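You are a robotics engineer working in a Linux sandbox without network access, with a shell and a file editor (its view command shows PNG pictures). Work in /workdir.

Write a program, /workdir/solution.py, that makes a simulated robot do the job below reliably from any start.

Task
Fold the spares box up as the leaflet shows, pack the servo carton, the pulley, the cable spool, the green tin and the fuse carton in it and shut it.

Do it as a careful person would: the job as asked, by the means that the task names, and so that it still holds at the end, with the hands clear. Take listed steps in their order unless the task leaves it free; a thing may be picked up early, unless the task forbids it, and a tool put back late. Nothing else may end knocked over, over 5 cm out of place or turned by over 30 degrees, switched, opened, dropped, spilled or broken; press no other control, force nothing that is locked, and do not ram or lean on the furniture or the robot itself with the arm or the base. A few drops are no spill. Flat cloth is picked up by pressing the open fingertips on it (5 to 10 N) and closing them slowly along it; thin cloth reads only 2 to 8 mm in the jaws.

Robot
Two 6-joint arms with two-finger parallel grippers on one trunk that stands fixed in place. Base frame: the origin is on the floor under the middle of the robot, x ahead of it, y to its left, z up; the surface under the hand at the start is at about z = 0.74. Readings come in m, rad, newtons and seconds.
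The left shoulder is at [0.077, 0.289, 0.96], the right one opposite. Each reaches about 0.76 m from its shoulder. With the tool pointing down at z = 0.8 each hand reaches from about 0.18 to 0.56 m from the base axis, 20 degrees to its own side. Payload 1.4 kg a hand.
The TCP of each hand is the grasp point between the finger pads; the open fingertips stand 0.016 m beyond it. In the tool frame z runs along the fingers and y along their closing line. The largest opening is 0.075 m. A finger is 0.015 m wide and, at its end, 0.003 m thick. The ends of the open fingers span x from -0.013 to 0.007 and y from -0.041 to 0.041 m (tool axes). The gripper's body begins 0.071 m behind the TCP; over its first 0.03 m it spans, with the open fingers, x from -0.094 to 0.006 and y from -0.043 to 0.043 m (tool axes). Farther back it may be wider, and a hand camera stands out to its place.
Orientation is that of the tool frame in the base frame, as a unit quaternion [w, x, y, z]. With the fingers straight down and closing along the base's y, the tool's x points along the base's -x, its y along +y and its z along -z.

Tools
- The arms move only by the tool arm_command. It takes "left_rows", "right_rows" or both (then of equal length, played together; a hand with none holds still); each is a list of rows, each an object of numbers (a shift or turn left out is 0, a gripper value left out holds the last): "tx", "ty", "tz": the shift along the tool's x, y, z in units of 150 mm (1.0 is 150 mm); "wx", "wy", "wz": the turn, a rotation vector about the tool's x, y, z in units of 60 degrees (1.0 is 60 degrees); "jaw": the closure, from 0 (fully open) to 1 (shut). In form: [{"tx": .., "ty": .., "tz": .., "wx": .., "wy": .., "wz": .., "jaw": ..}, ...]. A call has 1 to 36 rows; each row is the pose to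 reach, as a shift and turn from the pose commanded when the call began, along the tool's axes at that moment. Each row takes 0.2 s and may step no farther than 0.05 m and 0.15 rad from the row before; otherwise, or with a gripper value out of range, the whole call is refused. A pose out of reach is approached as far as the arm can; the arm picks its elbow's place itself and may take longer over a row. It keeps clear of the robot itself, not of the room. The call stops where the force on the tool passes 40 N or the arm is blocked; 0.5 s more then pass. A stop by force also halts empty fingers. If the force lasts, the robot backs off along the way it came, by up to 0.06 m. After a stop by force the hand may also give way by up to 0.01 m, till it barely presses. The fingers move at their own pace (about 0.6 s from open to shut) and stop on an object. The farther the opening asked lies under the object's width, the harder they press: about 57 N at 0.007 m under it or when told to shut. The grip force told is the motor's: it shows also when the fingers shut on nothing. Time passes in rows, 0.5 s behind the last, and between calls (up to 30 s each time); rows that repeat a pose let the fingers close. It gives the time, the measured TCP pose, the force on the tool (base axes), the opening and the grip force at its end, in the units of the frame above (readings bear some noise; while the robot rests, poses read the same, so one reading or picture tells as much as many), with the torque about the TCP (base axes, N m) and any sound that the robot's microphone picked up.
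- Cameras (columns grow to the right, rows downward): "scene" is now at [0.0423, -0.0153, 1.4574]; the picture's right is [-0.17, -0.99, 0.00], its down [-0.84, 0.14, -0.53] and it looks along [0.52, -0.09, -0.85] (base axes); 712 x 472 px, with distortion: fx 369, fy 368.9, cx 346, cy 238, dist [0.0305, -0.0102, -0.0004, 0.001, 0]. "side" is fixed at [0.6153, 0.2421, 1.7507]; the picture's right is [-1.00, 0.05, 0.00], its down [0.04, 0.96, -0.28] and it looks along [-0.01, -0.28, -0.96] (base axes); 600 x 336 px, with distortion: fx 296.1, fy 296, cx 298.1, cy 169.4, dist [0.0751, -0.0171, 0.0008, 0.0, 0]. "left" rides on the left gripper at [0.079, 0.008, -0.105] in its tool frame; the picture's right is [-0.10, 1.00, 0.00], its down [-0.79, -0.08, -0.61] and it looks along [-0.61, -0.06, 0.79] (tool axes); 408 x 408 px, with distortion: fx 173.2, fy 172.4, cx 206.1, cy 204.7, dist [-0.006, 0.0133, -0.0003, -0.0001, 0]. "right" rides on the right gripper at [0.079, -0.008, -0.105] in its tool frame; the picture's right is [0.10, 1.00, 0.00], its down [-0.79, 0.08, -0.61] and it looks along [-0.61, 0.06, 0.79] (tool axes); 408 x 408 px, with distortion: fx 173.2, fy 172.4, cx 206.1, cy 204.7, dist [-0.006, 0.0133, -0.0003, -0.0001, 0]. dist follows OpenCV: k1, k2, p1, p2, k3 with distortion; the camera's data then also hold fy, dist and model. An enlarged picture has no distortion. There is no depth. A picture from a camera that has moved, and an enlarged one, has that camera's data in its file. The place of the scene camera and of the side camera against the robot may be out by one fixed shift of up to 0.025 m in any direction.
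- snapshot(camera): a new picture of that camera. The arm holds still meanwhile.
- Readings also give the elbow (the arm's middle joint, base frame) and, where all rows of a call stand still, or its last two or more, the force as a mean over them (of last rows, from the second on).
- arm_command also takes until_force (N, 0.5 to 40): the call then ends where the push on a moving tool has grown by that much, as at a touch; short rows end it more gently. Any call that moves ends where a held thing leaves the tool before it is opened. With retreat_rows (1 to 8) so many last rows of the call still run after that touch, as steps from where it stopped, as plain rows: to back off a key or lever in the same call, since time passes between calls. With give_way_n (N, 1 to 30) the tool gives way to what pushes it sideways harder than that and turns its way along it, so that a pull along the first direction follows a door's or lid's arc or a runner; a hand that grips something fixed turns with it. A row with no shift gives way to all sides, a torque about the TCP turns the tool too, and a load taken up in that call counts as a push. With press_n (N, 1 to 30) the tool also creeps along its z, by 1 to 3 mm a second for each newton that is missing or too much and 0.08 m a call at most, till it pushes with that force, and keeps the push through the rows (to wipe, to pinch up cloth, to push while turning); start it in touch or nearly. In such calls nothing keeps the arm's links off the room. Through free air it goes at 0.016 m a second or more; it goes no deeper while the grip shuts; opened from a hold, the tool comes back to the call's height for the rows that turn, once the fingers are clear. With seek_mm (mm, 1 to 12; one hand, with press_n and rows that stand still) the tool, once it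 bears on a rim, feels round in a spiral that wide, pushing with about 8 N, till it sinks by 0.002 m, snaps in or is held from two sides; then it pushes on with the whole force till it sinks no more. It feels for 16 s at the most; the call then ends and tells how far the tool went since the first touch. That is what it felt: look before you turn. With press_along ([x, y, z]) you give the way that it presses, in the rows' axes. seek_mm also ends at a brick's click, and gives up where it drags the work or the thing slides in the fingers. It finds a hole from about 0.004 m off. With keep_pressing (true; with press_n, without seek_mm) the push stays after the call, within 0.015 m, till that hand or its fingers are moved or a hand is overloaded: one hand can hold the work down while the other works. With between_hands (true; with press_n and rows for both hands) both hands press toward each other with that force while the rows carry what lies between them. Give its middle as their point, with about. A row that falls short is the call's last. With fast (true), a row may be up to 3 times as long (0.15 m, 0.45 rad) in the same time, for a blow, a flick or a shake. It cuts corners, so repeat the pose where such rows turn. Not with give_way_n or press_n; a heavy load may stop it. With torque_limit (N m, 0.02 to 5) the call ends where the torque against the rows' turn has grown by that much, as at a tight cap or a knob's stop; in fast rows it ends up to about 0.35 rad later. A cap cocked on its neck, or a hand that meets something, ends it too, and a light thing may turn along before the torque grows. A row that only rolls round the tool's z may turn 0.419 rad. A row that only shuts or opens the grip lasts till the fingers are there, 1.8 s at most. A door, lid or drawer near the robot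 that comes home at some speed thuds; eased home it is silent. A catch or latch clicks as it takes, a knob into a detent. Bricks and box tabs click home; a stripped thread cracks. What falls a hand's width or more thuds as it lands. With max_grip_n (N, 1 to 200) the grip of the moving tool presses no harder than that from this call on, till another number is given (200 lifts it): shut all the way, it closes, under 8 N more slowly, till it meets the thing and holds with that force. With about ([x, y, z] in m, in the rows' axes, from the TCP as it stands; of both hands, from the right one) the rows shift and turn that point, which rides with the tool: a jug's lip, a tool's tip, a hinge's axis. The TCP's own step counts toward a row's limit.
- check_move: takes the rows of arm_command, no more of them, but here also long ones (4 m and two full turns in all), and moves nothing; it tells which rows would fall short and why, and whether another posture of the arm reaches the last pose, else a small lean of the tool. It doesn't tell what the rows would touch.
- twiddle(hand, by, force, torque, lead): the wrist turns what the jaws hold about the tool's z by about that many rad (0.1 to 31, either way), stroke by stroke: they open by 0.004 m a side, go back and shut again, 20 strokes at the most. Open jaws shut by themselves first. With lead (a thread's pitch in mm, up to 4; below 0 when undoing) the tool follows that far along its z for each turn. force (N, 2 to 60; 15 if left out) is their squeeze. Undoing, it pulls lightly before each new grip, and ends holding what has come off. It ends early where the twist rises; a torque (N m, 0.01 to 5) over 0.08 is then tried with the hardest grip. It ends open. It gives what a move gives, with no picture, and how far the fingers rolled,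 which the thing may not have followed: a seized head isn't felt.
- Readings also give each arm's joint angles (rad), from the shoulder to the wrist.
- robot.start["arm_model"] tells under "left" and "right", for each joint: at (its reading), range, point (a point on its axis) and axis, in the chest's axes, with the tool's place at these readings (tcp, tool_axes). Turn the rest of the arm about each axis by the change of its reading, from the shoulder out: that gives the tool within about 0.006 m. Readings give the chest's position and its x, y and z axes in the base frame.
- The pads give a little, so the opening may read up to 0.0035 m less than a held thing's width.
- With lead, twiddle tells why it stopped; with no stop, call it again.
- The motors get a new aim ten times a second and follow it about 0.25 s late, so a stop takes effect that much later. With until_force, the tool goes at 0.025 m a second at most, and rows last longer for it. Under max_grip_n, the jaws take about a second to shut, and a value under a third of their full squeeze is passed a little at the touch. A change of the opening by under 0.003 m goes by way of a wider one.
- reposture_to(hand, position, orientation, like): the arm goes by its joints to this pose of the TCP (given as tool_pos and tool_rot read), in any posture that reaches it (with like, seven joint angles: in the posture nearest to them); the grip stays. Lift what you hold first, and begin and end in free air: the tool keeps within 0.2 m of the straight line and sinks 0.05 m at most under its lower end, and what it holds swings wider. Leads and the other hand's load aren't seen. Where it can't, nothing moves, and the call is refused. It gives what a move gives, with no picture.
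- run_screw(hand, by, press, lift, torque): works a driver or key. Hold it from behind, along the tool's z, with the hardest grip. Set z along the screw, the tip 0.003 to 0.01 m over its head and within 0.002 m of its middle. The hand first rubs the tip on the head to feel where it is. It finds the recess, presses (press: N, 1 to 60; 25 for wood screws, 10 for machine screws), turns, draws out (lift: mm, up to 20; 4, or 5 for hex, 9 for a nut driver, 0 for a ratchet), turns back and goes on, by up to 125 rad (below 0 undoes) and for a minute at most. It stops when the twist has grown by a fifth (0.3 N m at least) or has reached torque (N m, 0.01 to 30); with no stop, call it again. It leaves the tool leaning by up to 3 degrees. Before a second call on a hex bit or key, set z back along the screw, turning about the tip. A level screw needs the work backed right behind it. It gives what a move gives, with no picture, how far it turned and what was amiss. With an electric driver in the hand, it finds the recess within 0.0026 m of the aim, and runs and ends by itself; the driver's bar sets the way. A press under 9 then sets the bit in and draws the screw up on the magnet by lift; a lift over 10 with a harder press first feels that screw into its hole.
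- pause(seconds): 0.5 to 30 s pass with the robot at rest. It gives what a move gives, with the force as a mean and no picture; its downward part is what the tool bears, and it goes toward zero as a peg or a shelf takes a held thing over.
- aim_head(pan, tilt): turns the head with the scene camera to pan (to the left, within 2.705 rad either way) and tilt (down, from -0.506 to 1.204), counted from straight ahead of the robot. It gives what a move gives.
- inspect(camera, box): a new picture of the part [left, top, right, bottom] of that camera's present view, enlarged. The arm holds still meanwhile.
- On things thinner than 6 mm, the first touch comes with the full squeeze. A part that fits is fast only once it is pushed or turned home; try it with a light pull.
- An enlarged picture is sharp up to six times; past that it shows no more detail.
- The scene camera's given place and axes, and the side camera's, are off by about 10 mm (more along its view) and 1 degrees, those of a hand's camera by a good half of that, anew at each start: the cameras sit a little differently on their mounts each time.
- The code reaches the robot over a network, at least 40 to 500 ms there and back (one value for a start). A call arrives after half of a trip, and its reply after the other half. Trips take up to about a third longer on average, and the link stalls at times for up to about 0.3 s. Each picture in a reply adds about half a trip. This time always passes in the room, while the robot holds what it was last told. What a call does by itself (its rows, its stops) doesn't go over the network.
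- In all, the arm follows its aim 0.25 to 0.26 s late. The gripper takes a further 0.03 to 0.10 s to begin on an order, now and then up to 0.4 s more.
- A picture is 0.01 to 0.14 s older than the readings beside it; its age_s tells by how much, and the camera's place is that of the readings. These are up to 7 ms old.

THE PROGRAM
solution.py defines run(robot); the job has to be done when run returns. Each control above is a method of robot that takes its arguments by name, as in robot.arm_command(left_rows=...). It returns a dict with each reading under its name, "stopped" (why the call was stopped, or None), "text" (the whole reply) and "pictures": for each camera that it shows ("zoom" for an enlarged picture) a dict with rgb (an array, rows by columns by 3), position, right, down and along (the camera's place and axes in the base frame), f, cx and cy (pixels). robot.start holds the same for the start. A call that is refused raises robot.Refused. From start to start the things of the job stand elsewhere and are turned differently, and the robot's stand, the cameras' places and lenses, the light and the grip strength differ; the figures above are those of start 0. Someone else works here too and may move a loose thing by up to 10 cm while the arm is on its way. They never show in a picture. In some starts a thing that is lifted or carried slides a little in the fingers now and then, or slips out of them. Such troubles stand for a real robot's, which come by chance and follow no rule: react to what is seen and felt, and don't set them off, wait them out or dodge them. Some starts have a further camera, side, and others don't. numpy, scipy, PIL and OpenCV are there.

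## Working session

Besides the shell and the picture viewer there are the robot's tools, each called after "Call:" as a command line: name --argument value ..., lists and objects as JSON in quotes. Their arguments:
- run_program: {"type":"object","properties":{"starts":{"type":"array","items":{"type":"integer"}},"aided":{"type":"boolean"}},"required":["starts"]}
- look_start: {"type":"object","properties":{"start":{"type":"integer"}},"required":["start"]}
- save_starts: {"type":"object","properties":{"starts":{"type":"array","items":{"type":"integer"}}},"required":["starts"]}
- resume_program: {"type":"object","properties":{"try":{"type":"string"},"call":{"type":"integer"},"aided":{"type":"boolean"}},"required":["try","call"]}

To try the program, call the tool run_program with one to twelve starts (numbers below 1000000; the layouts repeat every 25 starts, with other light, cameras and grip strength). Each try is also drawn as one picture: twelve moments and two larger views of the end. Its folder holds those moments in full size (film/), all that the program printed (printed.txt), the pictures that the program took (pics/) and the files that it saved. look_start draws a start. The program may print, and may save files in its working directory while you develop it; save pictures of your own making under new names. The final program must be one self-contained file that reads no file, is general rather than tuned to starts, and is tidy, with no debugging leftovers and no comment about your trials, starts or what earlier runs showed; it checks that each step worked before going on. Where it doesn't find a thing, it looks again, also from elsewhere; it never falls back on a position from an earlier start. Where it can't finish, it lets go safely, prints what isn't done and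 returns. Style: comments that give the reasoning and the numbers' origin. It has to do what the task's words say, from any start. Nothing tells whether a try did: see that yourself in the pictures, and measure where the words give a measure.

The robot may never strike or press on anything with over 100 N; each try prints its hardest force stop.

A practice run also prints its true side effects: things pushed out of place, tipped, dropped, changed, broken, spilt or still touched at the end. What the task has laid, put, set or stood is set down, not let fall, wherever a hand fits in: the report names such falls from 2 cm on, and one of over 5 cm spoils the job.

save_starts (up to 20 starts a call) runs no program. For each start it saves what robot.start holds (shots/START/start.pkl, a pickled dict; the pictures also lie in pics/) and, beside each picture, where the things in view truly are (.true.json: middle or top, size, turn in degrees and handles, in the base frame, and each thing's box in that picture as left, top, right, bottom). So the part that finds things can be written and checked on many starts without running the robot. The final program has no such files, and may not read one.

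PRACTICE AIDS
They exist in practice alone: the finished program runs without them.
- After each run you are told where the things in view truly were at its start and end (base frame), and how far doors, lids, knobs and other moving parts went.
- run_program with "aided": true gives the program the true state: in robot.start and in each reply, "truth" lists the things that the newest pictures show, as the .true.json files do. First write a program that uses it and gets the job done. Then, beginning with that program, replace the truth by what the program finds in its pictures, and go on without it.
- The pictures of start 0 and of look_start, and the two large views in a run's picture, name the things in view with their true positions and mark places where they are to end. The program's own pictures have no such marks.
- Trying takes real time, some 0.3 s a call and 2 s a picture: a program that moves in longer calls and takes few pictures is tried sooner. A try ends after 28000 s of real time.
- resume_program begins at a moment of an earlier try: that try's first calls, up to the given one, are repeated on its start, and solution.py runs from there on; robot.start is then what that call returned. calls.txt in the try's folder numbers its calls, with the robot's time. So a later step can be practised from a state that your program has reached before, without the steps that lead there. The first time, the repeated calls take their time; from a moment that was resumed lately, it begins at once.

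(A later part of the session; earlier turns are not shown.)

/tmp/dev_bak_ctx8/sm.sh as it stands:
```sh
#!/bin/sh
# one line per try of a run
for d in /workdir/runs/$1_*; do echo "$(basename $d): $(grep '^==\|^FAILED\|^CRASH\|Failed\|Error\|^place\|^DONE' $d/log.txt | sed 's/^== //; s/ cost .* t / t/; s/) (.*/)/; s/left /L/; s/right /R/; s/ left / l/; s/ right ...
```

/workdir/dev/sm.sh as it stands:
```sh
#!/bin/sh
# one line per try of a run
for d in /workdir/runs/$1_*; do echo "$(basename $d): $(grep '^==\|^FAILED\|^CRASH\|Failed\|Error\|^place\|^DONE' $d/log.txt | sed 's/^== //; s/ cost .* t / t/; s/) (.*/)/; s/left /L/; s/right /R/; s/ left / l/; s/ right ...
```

Call:
run_program --starts '[16,17,9,15,12,0,6,11,21,3]' --aided true

```text
start 16: the program ran to its end; ended at 1045 s after 383 calls; force stops 1, the hardest at 40 N; side effects: none; picture: runs/059_start16/film.png
truly, at the start (base frame, m): spares box middle [0.343, 0.111, 0.741], turned -84.0 degrees; servo carton middle [0.406, 0.399, 0.757], turned 139.0 degrees; spares box inside top [0.345, 0.112, 0.743], turned -84.0 degrees; pulley middle [0.334, 0.469, 0.756], turned 139.0 degrees; cable spool middle [0.473, 0.474, 0.756], turned 139.0 degrees; green tin middle [0.412, 0.559, 0.756], turned 139.0 degrees; fuse carton middle [0.526, 0.551, 0.755], turned 139.0 degrees; spares box right front ear middle [0.257, -0.033, 0.741], turned to -0.0 degrees (shut 90.0, open 0.0); spares box front wall middle [0.244, 0.1, 0.741], turned to -0.0 degrees (shut 90.0, open 0.0); spares box wall top middle [0.219, 0.098, 0.741], turned to -0.0 degrees (shut 90.0, open 0.0); spares box inner wall middle [0.193, 0.095, 0.741], turned to -0.0 degrees (shut 90.0, open 0.0); spares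 box right side middle [0.358, -0.022, 0.741], turned to 0.0 degrees (shut 90.0, open 0.0); spares tray middle [0.432, 0.503, 0.746], turned 139.0 degrees; spares box left side middle [0.328, 0.245, 0.741], turned to 0.0 degrees (shut 90.0, open 0.0); spares box right back ear middle [0.456, -0.011, 0.741], turned to 0.0 degrees (shut 90.0, open 0.0); spares box back wall middle [0.442, 0.122, 0.741], turned to -0.0 degrees (shut 90.0, open 0.0)
truly, at the end (base frame, m): spares box middle [0.411, 0.027, 0.742], turned 1.0 degrees; servo carton middle [0.409, 0.411, 0.757], turned 140.0 degrees; spares box inside top [0.411, 0.029, 0.743], turned 1.0 degrees; pulley middle [0.336, 0.479, 0.756], turned 140.0 degrees; cable spool middle [0.475, 0.486, 0.756], turned 139.0 degrees; fuse carton middle [0.528, 0.563, 0.755], turned 140.0 degrees; spares box back wall middle [0.41, 0.127, 0.742], turned to 0.0 degrees (shut 90.0, open 0.0); spares box right back ear middle [0.502, 0.1, 0.769], turned to 93.6 degrees (shut 90.0, open 0.0); spares box left back ear middle [0.317, 0.105, 0.769], turned to 77.0 degrees (shut 90.0, open 0.0); spares box right side middle [0.528, 0.029, 0.764], turned to 77.2 degrees (shut 90.0, open 0.0); spares box left side middle [0.294, 0.025, 0.764], turned to 76.1 degrees (shut 90.0, open 0.0); spares box inner wall middle [0.413, -0.076, 0.804], turned to 33.3 degrees (shut 90.0, open 0.0); spares box front wall middle [0.413, -0.064, 0.759], turned to 50.7 degrees (shut 90.0, open 0.0); spares box wall top middle [0.413, -0.079, 0.78], turned to 17.1 degrees (shut 90.0, open 0.0); spares box right front ear middle [0.502, -0.049, 0.77], turned to 80.4 degrees (shut 90.0, open 0.0); spares box left front ear middle [0.323, -0.053, 0.77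], turned to 79.0 degrees (shut 90.0, open 0.0)
truly, parts that move: spares box right front ear turns from 90 (shut) to 0 (open) degrees: -0 at the start, -0.6 to 141.8 on the way, 80.4 at the end; spares box front wall turns from 90 (shut) to 0 (open) degrees: -0 at the start, -0.2 to 93.6 on the way, 50.7 at the end; spares box wall top turns from 90 (shut) to 0 (open) degrees: -0 at the start, -1.8 to 86.7 on the way, 17.1 at the end; spares box inner wall turns from 90 (shut) to 0 (open) degrees: -0 at the start, -0 to 121.2 on the way, 33.3 at the end; spares box right side turns from 90 (shut) to 0 (open) degrees: 0 at the start, 0 to 134.5 on the way, 77.2 at the end; spares box left side turns from 90 (shut) to 0 (open) degrees: 0 at the start, 0 to 134.9 on the way, 76.1 at the end; spares box right back ear turns from 90 (shut) to 0 (open) degrees: 0 at the start, -0.6 to 162.3 on the way, 93.6 at the end; spares box back wall turns from 90 (shut) to 0 (open) degrees: -0 at the start, -0.7 to 8.2 on the way, 0 at the end

start 17: the program ran to its end; ended at 1209 s after 425 calls; force stops 2, the hardest at 40 N; side effects: none; picture: runs/059_start17/film.png
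truly, at the start (base frame, m): spares box middle [0.297, 0.107, 0.741], turned -83.0 degrees; servo carton middle [0.537, 0.485, 0.757], turned -99.0 degrees; spares box inside top [0.299, 0.107, 0.743], turned -83.0 degrees; pulley middle [0.516, 0.387, 0.756], turned -99.0 degrees; cable spool middle [0.438, 0.502, 0.756], turned -99.0 degrees; green tin middle [0.398, 0.406, 0.756], turned -99.0 degrees; fuse carton middle [0.345, 0.507, 0.755], turned -99.0 degrees; spares box right side middle [0.314, -0.026, 0.741], turned to 0.0 degrees (shut 90.0, open 0.0); spares box right front ear middle [0.213, -0.039, 0.741], turned to -0.0 degrees (shut 90.0, open 0.0); spares box front wall middle [0.198, 0.094, 0.741], turned to -0.0 degrees (shut 90.0, open 0.0); spares box wall top middle [0.173, 0.091, 0.741], turned to -0.0 degrees (shut 90.0, open 0.0); spares box right back ear middle [0.412, -0.013, 0.741], turned to 0.0 degrees (shut 90.0, open 0.0); spares box inner wall middle [0.148, 0.087, 0.741], turned to -0.0 degrees (shut 90.0, open 0.0); spares box back wall middle [0.395, 0.12, 0.741], turned to -0.0 degrees (shut 90.0, open 0.0); spares box left side middle [0.28, 0.24, 0.741], turned to 0.0 degrees (shut 90.0, open 0.0); spares box left front ear middle [0.179, 0.227, 0.741], turned to -0.0 degrees (shut 90.0, open 0.0)
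truly, at the end (base frame, m): spares box middle [0.439, 0.061, 0.741], turned 161.0 degrees; servo carton middle [0.537, 0.485, 0.757], turned -99.0 degrees; spares box inside top [0.439, 0.06, 0.743], turned 161.0 degrees; pulley middle [0.516, 0.387, 0.756], turned -99.0 degrees; cable spool middle [0.438, 0.502, 0.756], turned -99.0 degrees; green tin middle [0.398, 0.406, 0.756], turned -99.0 degrees; fuse carton middle [0.345, 0.507, 0.755], turned -99.0 degrees; spares box front wall middle [0.469, 0.147, 0.759], turned to 50.5 degrees (shut 90.0, open 0.0); spares box inner wall middle [0.467, 0.14, 0.79], turned to 63.8 degrees (shut 90.0, open 0.0); spares box wall top middle [0.474, 0.16, 0.78], turned to 46.2 degrees (shut 90.0, open 0.0); spares box back wall middle [0.406, -0.032, 0.742], turned to 0.0 degrees (shut 90.0, open 0.0); spares box right front ear middle [0.383, 0.163, 0.768], turned to 81.6 degrees (shut 90.0, open 0.0); spares box left front ear middle [0.547, 0.104, 0.769], turned to 84.2 degrees (shut 90.0, open 0.0); spares box right back ear middle [0.331, 0.024, 0.768], turned to 94.5 degrees (shut 90.0, open 0.0); spares box left back ear middle [0.5, -0.038, 0.768], turned to 89.1 degrees (shut 90.0, open 0.0); spares box right side middle [0.331, 0.099, 0.764], turned to 81.0 degrees (shut 90.0, open 0.0)
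truly, parts that move: spares box right side turns from 90 (shut) to 0 (open) degrees: 0 at the start, 0 to 135.6 on the way, 81 at the end; spares box right front ear turns from 90 (shut) to 0 (open) degrees: -0 at the start, -2.5 to 137.5 on the way, 81.6 at the end; spares box front wall turns from 90 (shut) to 0 (open) degrees: -0 at the start, -4.3 to 92.7 on the way, 50.5 at the end; spares box wall top turns from 90 (shut) to 0 (open) degrees: -0 at the start, -0.1 to 96.7 on the way, 46.2 at the end; spares box right back ear turns from 90 (shut) to 0 (open) degrees: 0 at the start, -2.5 to 162 on the way, 94.5 at the end; spares box inner wall turns from 90 (shut) to 0 (open) degrees: -0 at the start, -0.9 to 109 on the way, 63.8 at the end; spares box back wall turns from 90 (shut) to 0 (open) degrees: -0 at the start, -4.3 to 2.7 on the way, 0 at the end; spares box left side turns from 90 (shut) to 0 (open) degrees: 0 at the start, 0 to 132.6 on the way, 79.1 at the end

start 9: the program ran to its end; ended at 1146 s after 416 calls; force stops 1, the hardest at 40 N; side effects: none; picture: runs/059_start9/film.png
truly, at the start (base frame, m): spares box middle [0.461, -0.186, 0.741], turned -117.0 degrees; servo carton middle [0.34, 0.213, 0.757], turned 73.0 degrees; spares box inside top [0.462, -0.187, 0.743], turned -117.0 degrees; pulley middle [0.374, 0.306, 0.756], turned 73.0 degrees; cable spool middle [0.434, 0.181, 0.756], turned 73.0 degrees; green tin middle [0.489, 0.27, 0.756], turned 73.0 degrees; fuse carton middle [0.526, 0.162, 0.755], turned 73.0 degrees; spares box inner wall middle [0.326, -0.119, 0.741], turned to 0.0 degrees (shut 90.0, open 0.0); spares tray middle [0.445, 0.23, 0.746], turned 73.0 degrees; spares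 box wall top middle [0.349, -0.13, 0.741], turned to -0.0 degrees (shut 90.0, open 0.0); spares box front wall middle [0.372, -0.141, 0.741], turned to -0.0 degrees (shut 90.0, open 0.0); spares box left front ear middle [0.429, -0.02, 0.741], turned to -0.0 degrees (shut 90.0, open 0.0); spares box right front ear middle [0.31, -0.26, 0.741], turned to -0.0 degrees (shut 90.0, open 0.0); spares box left side middle [0.521, -0.066, 0.741], turned to 0.0 degrees (shut 90.0, open 0.0); spares box right side middle [0.401, -0.306, 0.741], turned to 0.0 degrees (shut 90.0, open 0.0); spares box back wall middle [0.549, -0.23, 0.741], turned to -0.0 degrees (shut 90.0, open 0.0)
truly, at the end (base frame, m): spares box middle [0.444, -0.081, 0.742], turned -162.0 degrees; servo carton middle [0.34, 0.213, 0.757], turned 73.0 degrees; spares box inside top [0.444, -0.083, 0.743], turned -162.0 degrees; pulley middle [0.374, 0.306, 0.756], turned 73.0 degrees; cable spool middle [0.434, 0.181, 0.756], turned 73.0 degrees; green tin middle [0.489, 0.271, 0.756], turned 73.0 degrees; fuse carton middle [0.526, 0.162, 0.755], turned 73.0 degrees; spares box inner wall middle [0.412, 0.013, 0.804], turned to 35.6 degrees (shut 90.0, open 0.0); spares box wall top middle [0.41, 0.019, 0.78], turned to 21.3 degrees (shut 90.0, open 0.0); spares box front wall middle [0.415, 0.005, 0.759], turned to 51.6 degrees (shut 90.0, open 0.0); spares box right back ear middle [0.38, -0.178, 0.768], turned to 92.9 degrees (shut 90.0, open 0.0); spares box right side middle [0.334, -0.118, 0.764], turned to 79.0 degrees (shut 90.0, open 0.0); spares box right front ear middle [0.336, -0.037, 0.769], turned to 83.1 degrees (shut 90.0, open 0.0); spares box back wall middle [0.475, -0.176, 0.742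], turned to 0.0 degrees (shut 90.0, open 0.0); spares box left front ear middle [0.503, 0.021, 0.77], turned to 78.9 degrees (shut 90.0, open 0.0); spares box left back ear middle [0.554, -0.122, 0.769], turned to 89.8 degrees (shut 90.0, open 0.0)
truly, parts that move: spares box inner wall turns from 90 (shut) to 0 (open) degrees: 0 at the start, -0.7 to 118.2 on the way, 35.6 at the end; spares box wall top turns from 90 (shut) to 0 (open) degrees: -0 at the start, -3.6 to 97.6 on the way, 21.3 at the end; spares box front wall turns from 90 (shut) to 0 (open) degrees: -0 at the start, -0.7 to 91.9 on the way, 51.6 at the end; spares box left front ear turns from 90 (shut) to 0 (open) degrees: -0 at the start, -4.4 to 141.2 on the way, 78.9 at the end; spares box right front ear turns from 90 (shut) to 0 (open) degrees: -0 at the start, -2.4 to 143.3 on the way, 83.1 at the end; spares box left side turns from 90 (shut) to 0 (open) degrees: 0 at the start, 0 to 136.6 on the way, 81.4 at the end; spares box right side turns from 90 (shut) to 0 (open) degrees: 0 at the start, 0 to 135.6 on the way, 79 at the end; spares box back wall turns from 90 (shut) to 0 (open) degrees: -0 at the start, -0.9 to 0.5 on the way, 0 at the end

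start 15: the program ran to its end; ended at 1261 s after 488 calls; force stops 1, the hardest at 40 N; side effects: spares box inner is still touched; picture: runs/059_start15/film.png
truly, at the start (base frame, m): spares box middle [0.348, -0.17, 0.741], turned -119.0 degrees; servo carton middle [0.376, 0.248, 0.757], turned 36.0 degrees; spares box inside top [0.349, -0.171, 0.743], turned -119.0 degrees; pulley middle [0.46, 0.303, 0.756], turned 36.0 degrees; cable spool middle [0.433, 0.166, 0.756], turned 36.0 degrees; green tin middle [0.53, 0.206, 0.756], turned 36.0 degrees; fuse carton middle [0.496, 0.097, 0.755], turned 36.0 degrees; spares box front wall middle [0.261, -0.122, 0.741], turned to -0.0 degrees (shut 90.0, open 0.0); spares box left front ear middle [0.323, -0.004, 0.741], turned to -0.0 degrees (shut 90.0, open 0.0); spares box left side middle [0.412, -0.053, 0.741], turned to 0.0 degrees (shut 90.0, open 0.0); spares box wall top middle [0.238, -0.11, 0.741], turned to -0.0 degrees (shut 90.0, open 0.0); spares box inner wall middle [0.216, -0.098, 0.741], turned to 0.0 degrees (shut 90.0, open 0.0); spares box left back ear middle [0.499, -0.1, 0.741], turned to 0.0 degrees (shut 90.0, open 0.0); spares box back wall middle [0.435, -0.218, 0.741], turned to -0.0 degrees (shut 90.0, open 0.0); spares box right front ear middle [0.194, -0.239, 0.741], turned to -0.0 degrees (shut 90.0, open 0.0); spares box right side middle [0.283, -0.288, 0.741], turned to 0.0 degrees (shut 90.0, open 0.0)
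truly, at the end (base frame, m): spares box middle [0.365, -0.103, 0.741], turned -159.0 degrees; servo carton middle [0.376, 0.248, 0.757], turned 36.0 degrees; spares box inside top [0.365, -0.104, 0.743], turned -159.0 degrees; pulley middle [0.46, 0.303, 0.756], turned 36.0 degrees; cable spool middle [0.433, 0.166, 0.756], turned 36.0 degrees; green tin middle [0.53, 0.206, 0.756], turned 36.0 degrees; fuse carton middle [0.496, 0.097, 0.755], turned 36.0 degrees; spares box left front ear middle [0.427, 0.007, 0.774], turned to 75.3 degrees (shut 90.0, open 0.0); spares box inner wall middle [0.331, -0.012, 0.805], turned to 39.3 degrees (shut 90.0, open 0.0); spares box wall top middle [0.328, -0.006, 0.782], turned to 16.6 degrees (shut 90.0, open 0.0); spares box front wall middle [0.333, -0.019, 0.76], turned to 55.0 degrees (shut 90.0, open 0.0); spares box back wall middle [0.4, -0.195, 0.742], turned to 0.1 degrees (shut 90.0, open 0.0); spares box right back ear middle [0.304, -0.204, 0.77], turned to 91.2 degrees (shut 90.0, open 0.0); spares box left side middle [0.479, -0.06, 0.762], turned to 63.5 degrees (shut 90.0, open 0.0); spares box left back ear middle [0.483, -0.136, 0.773], turned to 89.8 degrees (shut 90.0, open 0.0); spares box right side middle [0.255, -0.144, 0.763], turned to 74.4 degrees (shut 90.0, open 0.0)
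truly, parts that move: spares box front wall turns from 90 (shut) to 0 (open) degrees: -0 at the start, -5.6 to 93.9 on the way, 55 at the end; spares box left front ear turns from 90 (shut) to 0 (open) degrees: -0 at the start, -0.1 to 134.2 on the way, 75.3 at the end; spares box left side turns from 90 (shut) to 0 (open) degrees: 0 at the start, 0 to 132.3 on the way, 63.5 at the end; spares box wall top turns from 90 (shut) to 0 (open) degrees: -0 at the start, -4.8 to 96.5 on the way, 16.6 at the end; spares box inner wall turns from 90 (shut) to 0 (open) degrees: 0 at the start, 0 to 130 on the way, 39.3 at the end; spares box left back ear turns from 90 (shut) to 0 (open) degrees: 0 at the start, 0 to 156.5 on the way, 89.8 at the end; spares box back wall turns from 90 (shut) to 0 (open) degrees: -0 at the start, -1.2 to 6.9 on the way, 0.1 at the end; spares box right front ear turns from 90 (shut) to 0 (open) degrees: -0 at the start, -1.3 to 139.2 on the way, 78.2 at the end

start 12: the program ran to its end; ended at 2471 s after 868 calls; force stops 2, the hardest at 40 N; side effects: spares box left dust is still touched; picture: runs/059_start12/film.png
truly, at the start (base frame, m): spares box middle [0.428, -0.21, 0.741], turned -105.0 degrees; servo carton middle [0.54, 0.164, 0.757], turned -146.0 degrees; spares box inside top [0.429, -0.211, 0.743], turned -105.0 degrees; pulley middle [0.455, 0.113, 0.756], turned -146.0 degrees; cable spool middle [0.486, 0.248, 0.756], turned -146.0 degrees; green tin middle [0.387, 0.212, 0.756], turned -146.0 degrees; fuse carton middle [0.426, 0.32, 0.755], turned -146.0 degrees; spares tray middle [0.447, 0.216, 0.746], turned -146.0 degrees; spares box wall top middle [0.307, -0.178, 0.741],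 turned to -0.0 degrees (shut 90.0, open 0.0); spares box inner wall middle [0.282, -0.172, 0.741], turned to 0.0 degrees (shut 90.0, open 0.0); spares box left front ear middle [0.364, -0.055, 0.741], turned to -0.0 degrees (shut 90.0, open 0.0); spares box front wall middle [0.332, -0.185, 0.741], turned to -0.0 degrees (shut 90.0, open 0.0); spares box left side middle [0.462, -0.081, 0.741], turned to 0.0 degrees (shut 90.0, open 0.0); spares box right front ear middle [0.295, -0.314, 0.741], turned to -0.0 degrees (shut 90.0, open 0.0); spares box left back ear middle [0.558, -0.106, 0.741], turned to 0.0 degrees (shut 90.0, open 0.0); spares box back wall middle [0.524, -0.236, 0.741], turned to -0.0 degrees (shut 90.0, open 0.0)
truly, at the end (base frame, m): spares box middle [0.393, -0.125, 0.741], turned 8.0 degrees; servo carton middle [0.425, -0.092, 0.756], turned -99.0 degrees; spares box inside top [0.393, -0.123, 0.743], turned 8.0 degrees; pulley middle [0.345, -0.097, 0.755], turned 132.0 degrees; cable spool middle [0.461, -0.145, 0.755], turned 101.0 degrees; green tin middle [0.395, -0.151, 0.755], turned -159.0 degrees; fuse carton middle [0.333, -0.16, 0.754], turned -36.0 degrees; spares box left side middle [0.284, -0.141, 0.764], turned to 91.4 degrees (shut 90.0, open 0.0); spares box left lid wing middle [0.268, -0.041, 0.846], turned to 73.4 degrees (shut 90.0, open 0.0); spares box left back ear middle [0.298, -0.065, 0.763], turned to 89.2 degrees (shut 90.0, open 0.0); spares box left front ear middle [0.323, -0.21, 0.763], turned to 89.6 degrees (shut 90.0, open 0.0); spares box wall top middle [0.404, -0.198, 0.787], turned to 80.6 degrees (shut 90.0, open 0.0); spares box lid middle [0.376, -0.009, 0.842], turned to 45.0 degrees (shut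 90.0, open 0.0); spares box inner wall middle [0.404, -0.194, 0.766], turned to 98.3 degrees (shut 90.0, open 0.0); spares box front wall middle [0.405, -0.201, 0.764], turned to 89.4 degrees (shut 90.0, open 0.0); spares box back wall middle [0.38, -0.032, 0.756], turned to 40.1 degrees (shut 90.0, open 0.0)
truly, parts that move: spares box wall top turns from 90 (shut) to 0 (open) degrees: -0 at the start, -0 to 98.3 on the way, 80.6 at the end; spares box inner wall turns from 90 (shut) to 0 (open) degrees: 0 at the start, -1 to 106.5 on the way, 98.3 at the end; spares box left front ear turns from 90 (shut) to 0 (open) degrees: -0 at the start, -0.1 to 137.6 on the way, 89.6 at the end; spares box front wall turns from 90 (shut) to 0 (open) degrees: -0 at the start, -0.2 to 94.7 on the way, 89.4 at the end; spares box left side turns from 90 (shut) to 0 (open) degrees: 0 at the start, 0 to 134.1 on the way, 91.4 at the end; spares box right front ear turns from 90 (shut) to 0 (open) degrees: -0 at the start, -0.1 to 138.5 on the way, 89.6 at the end; spares box left back ear turns from 90 (shut) to 0 (open) degrees: 0 at the start, -0.1 to 158.7 on the way, 89.2 at the end; spares box back wall turns from 90 (shut) to 0 (open) degrees: -0 at the start, -0.2 to 75.1 on the way, 40.1 at the end

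start 0: the program ran to its end; ended at 1871 s after 617 calls; force stops 0; side effects: spares box on the floor; sp tray was pushed out of place; picture: runs/059_start0/film.png
truly, at the start (base frame, m): spares box middle [0.393, -0.165, 0.741], turned -156.0 degrees; servo carton middle [0.75, -0.021, 0.757], turned 177.0 degrees; spares box inside top [0.394, -0.167, 0.743], turned -156.0 degrees; pulley middle [0.65, -0.01, 0.756], turned 177.0 degrees; cable spool middle [0.758, 0.079, 0.756], turned 177.0 degrees; green tin middle [0.658, 0.11, 0.756], turned 177.0 degrees; fuse carton middle [0.754, 0.172, 0.755], turned 177.0 degrees; spares box front wall middle [0.353, -0.074, 0.741], turned to -0.0 degrees (shut 90.0, open 0.0); spares box wall top middle [0.342, -0.05, 0.741], turned to -0.0 degrees (shut 90.0, open 0.0); spares box right front ear middle [0.229, -0.126, 0.741], turned to -0.0 degrees (shut 90.0, open 0.0); spares box inner wall middle [0.332, -0.027, 0.741], turned to 0.0 degrees (shut 90.0, open 0.0); spares box right side middle [0.27, -0.219, 0.741], turned to 0.0 degrees (shut 90.0, open 0.0); spares box back wall middle [0.433, -0.256, 0.741], turned to -0.0 degrees (shut 90.0, open 0.0); spares box right back ear middle [0.31, -0.309, 0.741], turned to 0.0 degrees (shut 90.0, open 0.0); spares box left front ear middle [0.474, -0.018, 0.741], turned to -0.0 degrees (shut 90.0, open 0.0); spares box left side middle [0.516, -0.111, 0.741], turned to 0.0 degrees (shut 90.0, open 0.0)
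truly, at the end (base frame, m): spares box middle [0.29, 0.233, 0.084], turned -34.0 degrees; servo carton middle [0.552, 0.186, 0.757], turned 166.0 degrees; spares box inside top [0.291, 0.235, 0.083], turned -34.0 degrees; pulley middle [0.466, 0.157, 0.756], turned 164.0 degrees; cable spool middle [0.319, 0.434, 0.024], turned -25.0 degrees; green tin middle [0.499, 0.273, 0.756], turned 164.0 degrees; fuse carton middle [0.606, 0.313, 0.755], turned 164.0 degrees; yellow duster middle [0.146, -0.571, 0.756]; wash dish middle [0.15, -0.573, 0.753], turned -135.0 degrees; red cloth middle [0.307, -0.73, 0.754]; wash dish middle [0.307, -0.73, 0.753], turned -135.0 degrees; spares tray middle [0.541, 0.231, 0.746], turned 164.0 degrees
truly, parts that move: spares box front wall turns from 90 (shut) to 0 (open) degrees: -0 at the start, -0.2 to 94.1 on the way, 89.4 at the end; spares box wall top turns from 90 (shut) to 0 (open) degrees: -0 at the start, -0 to 97.2 on the way, 80 at the end; spares box right front ear turns from 90 (shut) to 0 (open) degrees: -0 at the start, -0 to 137.4 on the way, 90 at the end; spares box inner wall turns from 90 (shut) to 0 (open) degrees: 0 at the start, -1.3 to 108.8 on the way, 98.9 at the end; spares box right side turns from 90 (shut) to 0 (open) degrees: 0 at the start, 0 to 133.1 on the way, 90 at the end; spares box back wall turns from 90 (shut) to 0 (open) degrees: -0 at the start, -0.5 to 90.6 on the way, 73 at the end; spares box right back ear turns from 90 (shut) to 0 (open) degrees: 0 at the start, 0 to 155.4 on the way, 92.5 at the end; spares box left front ear turns from 90 (shut) to 0 (open) degrees: -0 at the start, -0 to 142.7 on the way, 89.7 at the end

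start 6: the program ran to its end; ended at 1325 s after 473 calls; force stops 6, the hardest at 40 N; side effects: spares box is still touched; picture: runs/059_start6/film.png
truly, at the start (base frame, m): spares box middle [0.256, -0.249, 0.741], turned -142.0 degrees; servo carton middle [0.597, -0.156, 0.757], turned 130.0 degrees; spares box inside top [0.257, -0.25, 0.743], turned -142.0 degrees; pulley middle [0.537, -0.076, 0.756], turned 130.0 degrees; cable spool middle [0.676, -0.093, 0.756], turned 130.0 degrees; green tin middle [0.63, 0.001, 0.756], turned 130.0 degrees; fuse carton middle [0.741, -0.026, 0.755], turned 130.0 degrees; spares box back wall middle [0.317, -0.327, 0.741], turned to -0.0 degrees (shut 90.0, open 0.0); spares box left side middle [0.362, -0.166, 0.741], turned to 0.0 degrees (shut 90.0, open 0.0); spares box left front ear middle [0.299, -0.086, 0.741], turned to -0.0 degrees (shut 90.0, open 0.0); spares box left back ear middle [0.422, -0.244, 0.741], turned to 0.0 degrees (shut 90.0, open 0.0); spares box front wall middle [0.195, -0.17, 0.741], turned to -0.0 degrees (shut 90.0, open 0.0); spares box wall top middle [0.179, -0.15, 0.741], turned to -0.0 degrees (shut 90.0, open 0.0); spares box lid middle [0.375, -0.401, 0.741], turned to 0.0 degrees (shut 90.0, open 0.0); spares box right side middle [0.15, -0.331, 0.741], turned to 0.0 degrees (shut 90.0, open 0.0); spares box right back ear middle [0.211, -0.409, 0.741], turned to 0.0 degrees (shut 90.0, open 0.0)
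truly, at the end (base frame, m): spares box middle [0.327, -0.089, 0.741], turned -179.0 degrees; servo carton middle [0.598, -0.156, 0.757], turned 130.0 degrees; spares box inside top [0.327, -0.09, 0.743], turned -179.0 degrees; pulley middle [0.538, -0.076, 0.756], turned 130.0 degrees; cable spool middle [0.676, -0.093, 0.756], turned 130.0 degrees; green tin middle [0.63, 0.001, 0.756], turned 130.0 degrees; fuse carton middle [0.741, -0.026, 0.755], turned 130.0 degrees; spares box right back ear middle [0.236, -0.166, 0.77], turned to 85.1 degrees (shut 90.0, open 0.0); spares box back wall middle [0.329, -0.188, 0.741], turned to 0.1 degrees (shut 90.0, open 0.0); spares box inner wall middle [0.325, 0.014, 0.805], turned to 34.5 degrees (shut 90.0, open 0.0); spares box wall top middle [0.324, 0.017, 0.78], turned to 16.4 degrees (shut 90.0, open 0.0); spares box right side middle [0.21, -0.092, 0.763], turned to 74.7 degrees (shut 90.0, open 0.0); spares box left front ear middle [0.421, -0.007, 0.774], turned to 77.5 degrees (shut 90.0, open 0.0); spares box front wall middle [0.325, 0.002, 0.759], turned to 51.6 degrees (shut 90.0, open 0.0); spares box right front ear middle [0.235, -0.013, 0.771], turned to 81.3 degrees (shut 90.0, open 0.0); spares box left back ear middle [0.427, -0.159, 0.773], turned to 91.3 degrees (shut 90.0, open 0.0)
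truly, parts that move: spares box back wall turns from 90 (shut) to 0 (open) degrees: -0 at the start, -1.4 to 6.7 on the way, 0.1 at the end; spares box left side turns from 90 (shut) to 0 (open) degrees: 0 at the start, 0 to 135.1 on the way, 64.9 at the end; spares box left front ear turns from 90 (shut) to 0 (open) degrees: -0 at the start, -1.6 to 148.1 on the way, 77.5 at the end; spares box left back ear turns from 90 (shut) to 0 (open) degrees: 0 at the start, -1.6 to 158 on the way, 91.3 at the end; spares box front wall turns from 90 (shut) to 0 (open) degrees: -0 at the start, -0.2 to 92.6 on the way, 51.6 at the end; spares box wall top turns from 90 (shut) to 0 (open) degrees: -0 at the start, -6.6 to 97.4 on the way, 16.4 at the end; spares box lid turns from 90 (shut) to 0 (open) degrees: 0 at the start, -0.1 to 0.2 on the way, -0 at the end; spares box right side turns from 90 (shut) to 0 (open) degrees: 0 at the start, 0 to 131.6 on the way, 74.7 at the end

start 11: the program ran to its end; ended at 1204 s after 458 calls; force stops 3, the hardest at 40 N; side effects: none; picture: runs/059_start11/film.png
truly, at the start (base frame, m): spares box middle [0.272, -0.186, 0.741], turned -134.0 degrees; servo carton middle [0.736, -0.02, 0.757], turned -127.0 degrees; spares box inside top [0.273, -0.187, 0.743], turned -134.0 degrees; pulley middle [0.672, -0.097, 0.756], turned -127.0 degrees; cable spool middle [0.657, 0.042, 0.756], turned -127.0 degrees; green tin middle [0.576, -0.025, 0.756], turned -127.0 degrees; fuse carton middle [0.576, 0.089, 0.755], turned -127.0 degrees; spares box back wall middle [0.343, -0.255, 0.741], turned to -0.0 degrees (shut 90.0, open 0.0); spares box left back ear middle [0.436, -0.159, 0.741], turned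 to 0.0 degrees (shut 90.0, open 0.0); spares box left side middle [0.365, -0.09, 0.741], turned to 0.0 degrees (shut 90.0, open 0.0); spares box left front ear middle [0.292, -0.019, 0.741], turned to -0.0 degrees (shut 90.0, open 0.0); spares box lid middle [0.41, -0.321, 0.741], turned to 0.0 degrees (shut 90.0, open 0.0); spares box front wall middle [0.201, -0.116, 0.741], turned to -0.0 degrees (shut 90.0, open 0.0); spares box left lid wing middle [0.499, -0.234, 0.741], turned to 0.0 degrees (shut 90.0, open 0.0); spares box right back ear middle [0.249, -0.35, 0.741], turned to 0.0 degrees (shut 90.0, open 0.0); spares box right side middle [0.178, -0.282, 0.741], turned to 0.0 degrees (shut 90.0, open 0.0)
truly, at the end (base frame, m): spares box middle [0.363, -0.131, 0.742], turned -162.0 degrees; servo carton middle [0.737, -0.019, 0.757], turned -128.0 degrees; spares box inside top [0.363, -0.132, 0.743], turned -162.0 degrees; pulley middle [0.672, -0.095, 0.756], turned -128.0 degrees; cable spool middle [0.659, 0.043, 0.756], turned -128.0 degrees; green tin middle [0.577, -0.022, 0.756], turned -128.0 degrees; fuse carton middle [0.579, 0.092, 0.755], turned -128.0 degrees; spares box inner wall middle [0.331, -0.032, 0.805], turned to 32.3 degrees (shut 90.0, open 0.0); spares box left front ear middle [0.43, -0.025, 0.774], turned to 75.3 degrees (shut 90.0, open 0.0); spares box wall top middle [0.33, -0.03, 0.78], turned to 14.1 degrees (shut 90.0, open 0.0); spares box front wall middle [0.335, -0.045, 0.759], turned to 51.8 degrees (shut 90.0, open 0.0); spares box right back ear middle [0.297, -0.23, 0.77], turned to 87.0 degrees (shut 90.0, open 0.0); spares box back wall middle [0.393, -0.225, 0.742], turned to -0.1 degrees (shut 90.0, open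 0.0); spares box right side middle [0.251, -0.167, 0.763], turned to 74.4 degrees (shut 90.0, open 0.0); spares box left back ear middle [0.479, -0.171, 0.773], turned to 89.1 degrees (shut 90.0, open 0.0); spares box left side middle [0.478, -0.094, 0.762], turned to 64.1 degrees (shut 90.0, open 0.0)
truly, parts that move: spares box back wall turns from 90 (shut) to 0 (open) degrees: -0 at the start, -0.7 to 2.9 on the way, -0.1 at the end; spares box left back ear turns from 90 (shut) to 0 (open) degrees: 0 at the start, -0.1 to 155.6 on the way, 89.1 at the end; spares box left side turns from 90 (shut) to 0 (open) degrees: 0 at the start, 0 to 133.7 on the way, 64.1 at the end; spares box left front ear turns from 90 (shut) to 0 (open) degrees: -0 at the start, -0.2 to 140.8 on the way, 75.3 at the end; spares box lid turns from 90 (shut) to 0 (open) degrees: 0 at the start, -0.2 to 0.2 on the way, -0 at the end; spares box front wall turns from 90 (shut) to 0 (open) degrees: -0 at the start, -0.2 to 93 on the way, 51.8 at the end; spares box left lid wing turns from 90 (shut) to 0 (open) degrees: 0 at the start, 0 to 0.2 on the way, 0.2 at the end; spares box right back ear turns from 90 (shut) to 0 (open) degrees: 0 at the start, 0 to 160.5 on the way, 87 at the end

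start 21: the program ran to its end; ended at 1132 s after 343 calls; force stops 2, the hardest at 40 N; side effects: spares box is still touched; picture: runs/059_start21/film.png
truly, at the start (base frame, m): spares box middle [0.27, -0.206, 0.741], turned -168.0 degrees; servo carton middle [0.623, 0.125, 0.757], turned -41.0 degrees; spares box inside top [0.271, -0.208, 0.743], turned -168.0 degrees; pulley middle [0.695, 0.056, 0.756], turned -41.0 degrees; cable spool middle [0.555, 0.051, 0.756], turned -41.0 degrees; green tin middle [0.616, -0.035, 0.756], turned -41.0 degrees; fuse carton middle [0.502, -0.026, 0.755], turned -41.0 degrees; spares box front wall middle [0.249, -0.109, 0.741], turned to -0.0 degrees (shut 90.0, open 0.0); spares box wall top middle [0.243, -0.084, 0.741], turned to -0.0 degrees (shut 90.0, open 0.0); spares box inner wall middle [0.238, -0.059, 0.741], turned to 0.0 degrees (shut 90.0, open 0.0); spares box left side middle [0.401, -0.177, 0.741], turned to 0.0 degrees (shut 90.0, open 0.0); spares box left front ear middle [0.379, -0.078, 0.741], turned to -0.0 degrees (shut 90.0, open 0.0); spares box back wall middle [0.292, -0.303, 0.741], turned to -0.0 degrees (shut 90.0, open 0.0); spares box right side middle [0.139, -0.235, 0.741], turned to 0.0 degrees (shut 90.0, open 0.0); spares box left back ear middle [0.422, -0.274, 0.741], turned to 0.0 degrees (shut 90.0, open 0.0); spares box right back ear middle [0.161, -0.331, 0.741], turned to 0.0 degrees (shut 90.0, open 0.0)
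truly, at the end (base frame, m): spares box middle [0.348, -0.148, 0.741], turned -142.0 degrees; servo carton middle [0.623, 0.125, 0.757], turned -41.0 degrees; spares box inside top [0.349, -0.15, 0.743], turned -142.0 degrees; pulley middle [0.695, 0.056, 0.756], turned -41.0 degrees; cable spool middle [0.555, 0.051, 0.756], turned -41.0 degrees; green tin middle [0.616, -0.035, 0.756], turned -41.0 degrees; fuse carton middle [0.502, -0.026, 0.755], turned -41.0 degrees; spares box right back ear middle [0.322, -0.261, 0.768], turned to 90.9 degrees (shut 90.0, open 0.0); spares box back wall middle [0.409, -0.226, 0.741], turned to 0.1 degrees (shut 90.0, open 0.0); spares box left front ear middle [0.369, -0.033, 0.769], turned to 81.8 degrees (shut 90.0, open 0.0); spares box wall top middle [0.28, -0.063, 0.777], turned to 45.8 degrees (shut 90.0, open 0.0); spares box inner wall middle [0.292, -0.077, 0.792], turned to 55.2 degrees (shut 90.0, open 0.0); spares box right side middle [0.257, -0.22, 0.764], turned to 80.4 degrees (shut 90.0, open 0.0); spares box front wall middle [0.29, -0.076, 0.757], turned to 44.5 degrees (shut 90.0, open 0.0); spares box left back ear middle [0.465, -0.15, 0.768], turned to 87.4 degrees (shut 90.0, open 0.0); spares box right front ear middle [0.23, -0.141, 0.768], turned to 78.3 degrees (shut 90.0, open 0.0)
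truly, parts that move: spares box front wall turns from 90 (shut) to 0 (open) degrees: -0 at the start, -3 to 93.9 on the way, 44.5 at the end; spares box wall top turns from 90 (shut) to 0 (open) degrees: -0 at the start, -0 to 98.6 on the way, 45.8 at the end; spares box inner wall turns from 90 (shut) to 0 (open) degrees: 0 at the start, -0.5 to 103 on the way, 55.2 at the end; spares box left side turns from 90 (shut) to 0 (open) degrees: 0 at the start, 0 to 133.2 on the way, 79.4 at the end; spares box left front ear turns from 90 (shut) to 0 (open) degrees: -0 at the start, -0.2 to 141.6 on the way, 81.8 at the end; spares box back wall turns from 90 (shut) to 0 (open) degrees: -0 at the start, -0.5 to 0.8 on the way, 0.1 at the end; spares box right side turns from 90 (shut) to 0 (open) degrees: 0 at the start, 0 to 136.5 on the way, 80.4 at the end; spares box left back ear turns from 90 (shut) to 0 (open) degrees: 0 at the start, 0 to 157.5 on the way, 87.4 at the end

start 3: the program ran to its end; ended at 1310 s after 436 calls; force stops 2, the hardest at 40 N; side effects: none; picture: runs/059_start3/film.png
truly, at the start (base frame, m): spares box middle [0.294, -0.179, 0.741], turned -133.0 degrees; servo carton middle [0.72, 0.009, 0.757], turned -129.0 degrees; spares box inside top [0.295, -0.181, 0.743], turned -133.0 degrees; pulley middle [0.653, -0.065, 0.756], turned -129.0 degrees; cable spool middle [0.644, 0.074, 0.756], turned -129.0 degrees; green tin middle [0.56, 0.011, 0.756], turned -129.0 degrees; fuse carton middle [0.566, 0.125, 0.755], turned -129.0 degrees; spares box back wall middle [0.366, -0.248, 0.741], turned to -0.0 degrees (shut 90.0, open 0.0); spares box right back ear middle [0.274, -0.344, 0.741], turned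 to 0.0 degrees (shut 90.0, open 0.0); spares box right side middle [0.202, -0.277, 0.741], turned to 0.0 degrees (shut 90.0, open 0.0); spares box lid middle [0.434, -0.312, 0.741], turned to 0.0 degrees (shut 90.0, open 0.0); spares box left back ear middle [0.458, -0.15, 0.741], turned to 0.0 degrees (shut 90.0, open 0.0); spares box left side middle [0.387, -0.082, 0.741], turned to 0.0 degrees (shut 90.0, open 0.0); spares box front wall middle [0.222, -0.111, 0.741], turned to -0.0 degrees (shut 90.0, open 0.0); spares box wall top middle [0.203, -0.093, 0.741], turned to -0.0 degrees (shut 90.0, open 0.0); spares box right lid wing middle [0.351, -0.404, 0.741], turned to 0.0 degrees (shut 90.0, open 0.0)
truly, at the end (base frame, m): spares box middle [0.356, -0.148, 0.742], turned -141.0 degrees; servo carton middle [0.72, 0.009, 0.757], turned -129.0 degrees; spares box inside top [0.357, -0.149, 0.743], turned -141.0 degrees; pulley middle [0.653, -0.065, 0.756], turned -129.0 degrees; cable spool middle [0.644, 0.074, 0.756], turned -129.0 degrees; green tin middle [0.56, 0.011, 0.756], turned -129.0 degrees; fuse carton middle [0.566, 0.125, 0.755], turned -129.0 degrees; spares box left front ear middle [0.375, -0.031, 0.769], turned to 79.8 degrees (shut 90.0, open 0.0); spares box right back ear middle [0.333, -0.261, 0.768], turned to 89.7 degrees (shut 90.0, open 0.0); spares box inner wall middle [0.303, -0.083, 0.794], turned to 67.2 degrees (shut 90.0, open 0.0); spares box wall top middle [0.291, -0.067, 0.781], turned to 34.0 degrees (shut 90.0, open 0.0); spares box back wall middle [0.419, -0.224, 0.742], turned to -0.0 degrees (shut 90.0, open 0.0); spares box left side middle [0.446, -0.074, 0.764], turned to 79.6 degrees (shut 90.0, open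 0.0); spares box front wall middle [0.299, -0.078, 0.76], turned to 53.2 degrees (shut 90.0, open 0.0); spares box right side middle [0.267, -0.22, 0.764], turned to 80.4 degrees (shut 90.0, open 0.0); spares box left back ear middle [0.473, -0.147, 0.768], turned to 89.8 degrees (shut 90.0, open 0.0)
truly, parts that move: spares box back wall turns from 90 (shut) to 0 (open) degrees: -0 at the start, -1.7 to 7.1 on the way, -0 at the end; spares box right back ear turns from 90 (shut) to 0 (open) degrees: 0 at the start, -1.3 to 160.5 on the way, 89.7 at the end; spares box right side turns from 90 (shut) to 0 (open) degrees: 0 at the start, 0 to 134.9 on the way, 80.4 at the end; spares box lid turns from 90 (shut) to 0 (open) degrees: 0 at the start, -0.2 to 0.1 on the way, -0 at the end; spares box left back ear turns from 90 (shut) to 0 (open) degrees: 0 at the start, -0.1 to 162 on the way, 89.8 at the end; spares box left side turns from 90 (shut) to 0 (open) degrees: 0 at the start, 0 to 133.4 on the way, 79.6 at the end; spares box front wall turns from 90 (shut) to 0 (open) degrees: -0 at the start, -0.2 to 93.8 on the way, 53.2 at the end; spares box wall top turns from 90 (shut) to 0 (open) degrees: -0 at the start, -5.4 to 97.5 on the way, 34 at the end
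```

```bash
cd /workdir/dev; ./sm.sh 059 60 | sed 's/ cost.* t / t/g'
```

```text
059_start0: Rside r16 t107|place (440 -220 40)|Lside R20 t289|Lfront ear R19 t417|Rback ear L17 t482|Lback ear R16 t533|place (360 -220 -20)|Rfront ear r20 t629|top R20 t672|front R20 t758|place (320 -340 -20)|back R23 t903|Lwing R20 t938|VARIANT 1|flap R19 t1020|Rwing r15 t1152|floor R21 t1237|place (320 -60 -180)|draw L9 (-182 105 0)|cable spool L20 t1369|servo carton L20 t1427|FAILED the box does not look as it should |servo carton L20 t1499|FAILED the box does not look as it should |servo carton L17 t1579|FAILED the box does not look as it should |servo carton L18 t1680|FAILED the box does not look as it should |FAILED packing given up|lid R21 t1740|FAILED the lid sprang open |FAILED the box cannot be found |FAILED the box cannot be found |FAILED the box cannot be found |CRASH ck(name, choice)|    raise Failed('the box does not look as it should')|<run_path>.Failed: the box does not look as it should|    raise Failed('the box cannot be found')|<run_path>.Failed: the box cannot be found|
059_start11: place (360 -186 -134)|Lside R13 t120|place (400 -140 -140)|Rside r21 t284|Rback ear r17 t404|Lfront ear l15 t473|place (400 -220 160)|Rfront ear L20 t567|Lback ear R17 t600|top R17 t643|place (320 -140 -160)|front L19 t756|FAILED the inner wall did not stay down |place (360 -100 -160)|front L15 t876|FAILED the inner wall did not stay down |front L20 t1020|FAILED the inner wall did not stay down |place (360 -100 -160)|front L14 t1143|FAILED the inner wall did not stay down |CRASH Traceback (most recent call last):|    raise Failed('the inner wall did not stay down')|<run_path>.Failed: the inner wall did not stay down|
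059_start12: Lside R22 t92|Rside r18 t216|Rback ear r14 t325|place (440 -180 -120)|Lfront ear l19 t439|Rfront ear r16 t473|FAILED the Rfront ear sprang back |place (440 -180 -180)|Lback ear R15 t587|Rfront ear L15 t627|top R17 t669|place (320 -140 -160)|front L16 t786|back R18 t858|flap R22 t895|VARIANT 0|FAILED the flap would not fold lf=69 box (328 -104 780 -159 |flap R17 t1220|place (520 -100 140)|Lwing R22 t1557|Rwing r21 t1705|floor R17 t1796|place (400 -60 160)|cable spool L17 t1875|fuse carton L19 t1910|green tin L21 t1944|pulley L22 t1980|servo carton L24 t2013|FAILED the servo carton could not be set down in the box |servo carton L23 t2063|lid R22 t2103|FAILED the lid sprang open |place (400 -140 0)|lid L17 t2296|FAILED the lid sprang open |lid L15 t2398|FAILED the box does not look as it should |place (440 -140 -20)|FAILED the box is not where it was llw=73 l=45 bw=40 box (39|CRASH Traceback (most recent call last):|    raise Failed('the box is not where it was')|<run_path>.Failed: the box is not where it was|
059_start15: Lside R19 t89|place (400 -180 -140)|Rside r22 t280|Rback ear r20 t410|Lfront ear l18 t476|FAILED the Lfront ear jammed |Lfront ear l16 t529|Lback ear R14 t582|place (360 -300 0)|Rfront ear r20 t681|top R21 t717|front R19 t766|FAILED the inner wall did not stay down |front R16 t909|FAILED the inner wall did not stay down |place (360 -100 -160)|front L21 t1098|FAILED the inner wall did not stay down |front L14 t1175|FAILED the inner wall did not stay down |CRASH Traceback (most recent call last):|    raise Failed('the inner wall did not stay down')|<run_path>.Failed: the inner wall did not stay down|
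059_start16: Lside l18 t92|Rside L17 t199|Lback ear l20 t282|Rback ear r16 t346|FAILED the Rback ear jammed |place (360 -20 20)|Lfront ear R20 t474|Rfront ear r17 t513|Rback ear L17 t560|FAILED the Rhand could not take hold of the box |Rback ear L15 t590|top R24 t629|front R16 t681|FAILED the inner wall did not stay down |front R16 t840|FAILED the inner wall did not stay down |place (400 20 0)|front R19 t962|FAILED the inner wall did not stay down |front R17 t1031|FAILED the box does not look as it should rs=77|CRASH lution.py", line 2809, in run|    raise Failed('the box does not look as it should')|<run_path>.Failed: the box does not look as it should|
059_start17: Rside L11 t92|place (440 -60 0)|Lside R20 t278|Lback ear l19 t380|FAILED the Lback ear jammed |Lfront ear R19 t442|Lback ear l16 t501|Rfront ear r14 t550|FAILED the Rfront ear jammed |Rback ear L17 t600|FAILED the Rback ear jammed |place (440 60 160)|Rfront ear L19 t726|FAILED the Rhand could not take hold of the box |Rfront ear L18 t753|FAILED the Rhand could not take hold of the box |Rfront ear L19 t789|Rback ear r14 t830|top L18 t874|front L19 t929|FAILED the inner wall did not stay down |front L17 t1082|FAILED the front wall would not roll iw=68 wt=42 fw=56|front L17 t1130|FAILED the front wall would not roll fw=50 wt=45|front L16 t1178|FAILED the front wall would not roll fw=50 lfe=84 box (439 6|CRASH Traceback (most recent call last):|    raise Failed('the front wall would not roll')|<run_path>.Failed: the front wall would not roll|
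059_start21: place (262 -319 -167)|Lside R14 t131|place (400 -300 140)|Rside r19 t289|Rfront ear L18 t384|place (360 -140 -140)|Rback ear r20 t504|Lfront ear l17 t551|FAILED the Lfront ear jammed |Lback ear R16 t606|Lfront ear l15 t662|FAILED the Rhand could not take hold of the box |Lfront ear l15 t698|place (360 -300 20)|top R17 t790|front R14 t838|FAILED the inner wall did not stay down |place (320 -140 -160)|front L13 t995|FAILED the front wall would not roll lfe=79 fw=45 wt=46|place (360 -140 -140)|front L21 t1084|FAILED the box does not look as it should |front L14 t1115|FAILED the box does not look as it should |CRASH n.py", line 2809, in run|    raise Failed('the box does not look as it should')|<run_path>.Failed: the box does not look as it should|
059_start3: Lside R12 t108|place (400 -140 -140)|Rside r21 t277|Rback ear r20 t410|place (360 -180 140)|Rfront ear L21 t542|Lback ear R17 t580|Lfront ear R15 t634|place (360 -300 0)|top R20 t720|front R17 t771|FAILED the inner wall did not stay down |front R15 t870|FAILED the front wall would not roll fw=45 wt=53 iw=45 rfe=7|place (360 -140 -140)|front L21 t994|FAILED the inner wall did not stay down |place (360 -140 -140)|front L13 t1182|FAILED the inner wall did not stay down |CRASH Traceback (most recent call last):|    raise Failed('the inner wall did not stay down')|<run_path>.Failed: the inner wall did not stay down|
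059_start6: Lside R12 t100|place (400 -340 140)|Rside r18 t284|place (360 -140 -160)|Rback ear r18 t494|Lfront ear l16 t538|Lback ear R16 t593|place (360 -300 140)|Rfront ear L19 t685|top R16 t721|place (320 -140 -160)|front L17 t838|FAILED the inner wall did not stay down |front L14 t996|FAILED the inner wall did not stay down |place (320 -60 -180)|front L15 t1196|FAILED the inner wall did not stay down |place (320 -140 -160)|front L10 t1287|FAILED the box does not look as it should |CRASH n.py", line 2809, in run|    raise Failed('the box does not look as it should')|<run_path>.Failed: the box does not look as it should|
059_start9: Rside r21 t83|place (440 -260 0)|Lside R22 t225|Lfront ear R20 t320|Rfront ear r17 t386|place (440 -140 -180)|Rback ear r19 t528|Lback ear R17 t567|top R15 t610|place (440 -220 0)|front R18 t729|FAILED the inner wall did not stay down |front R15 t811|FAILED the inner wall did not stay down |place (440 -60 -160)|front L15 t950|FAILED the inner wall did not stay down |place (440 -100 -180)|front L13 t1074|FAILED the inner wall did not stay down |CRASH Traceback (most recent call last):|    raise Failed('the inner wall did not stay down')|<run_path>.Failed: the inner wall did not stay down|
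```

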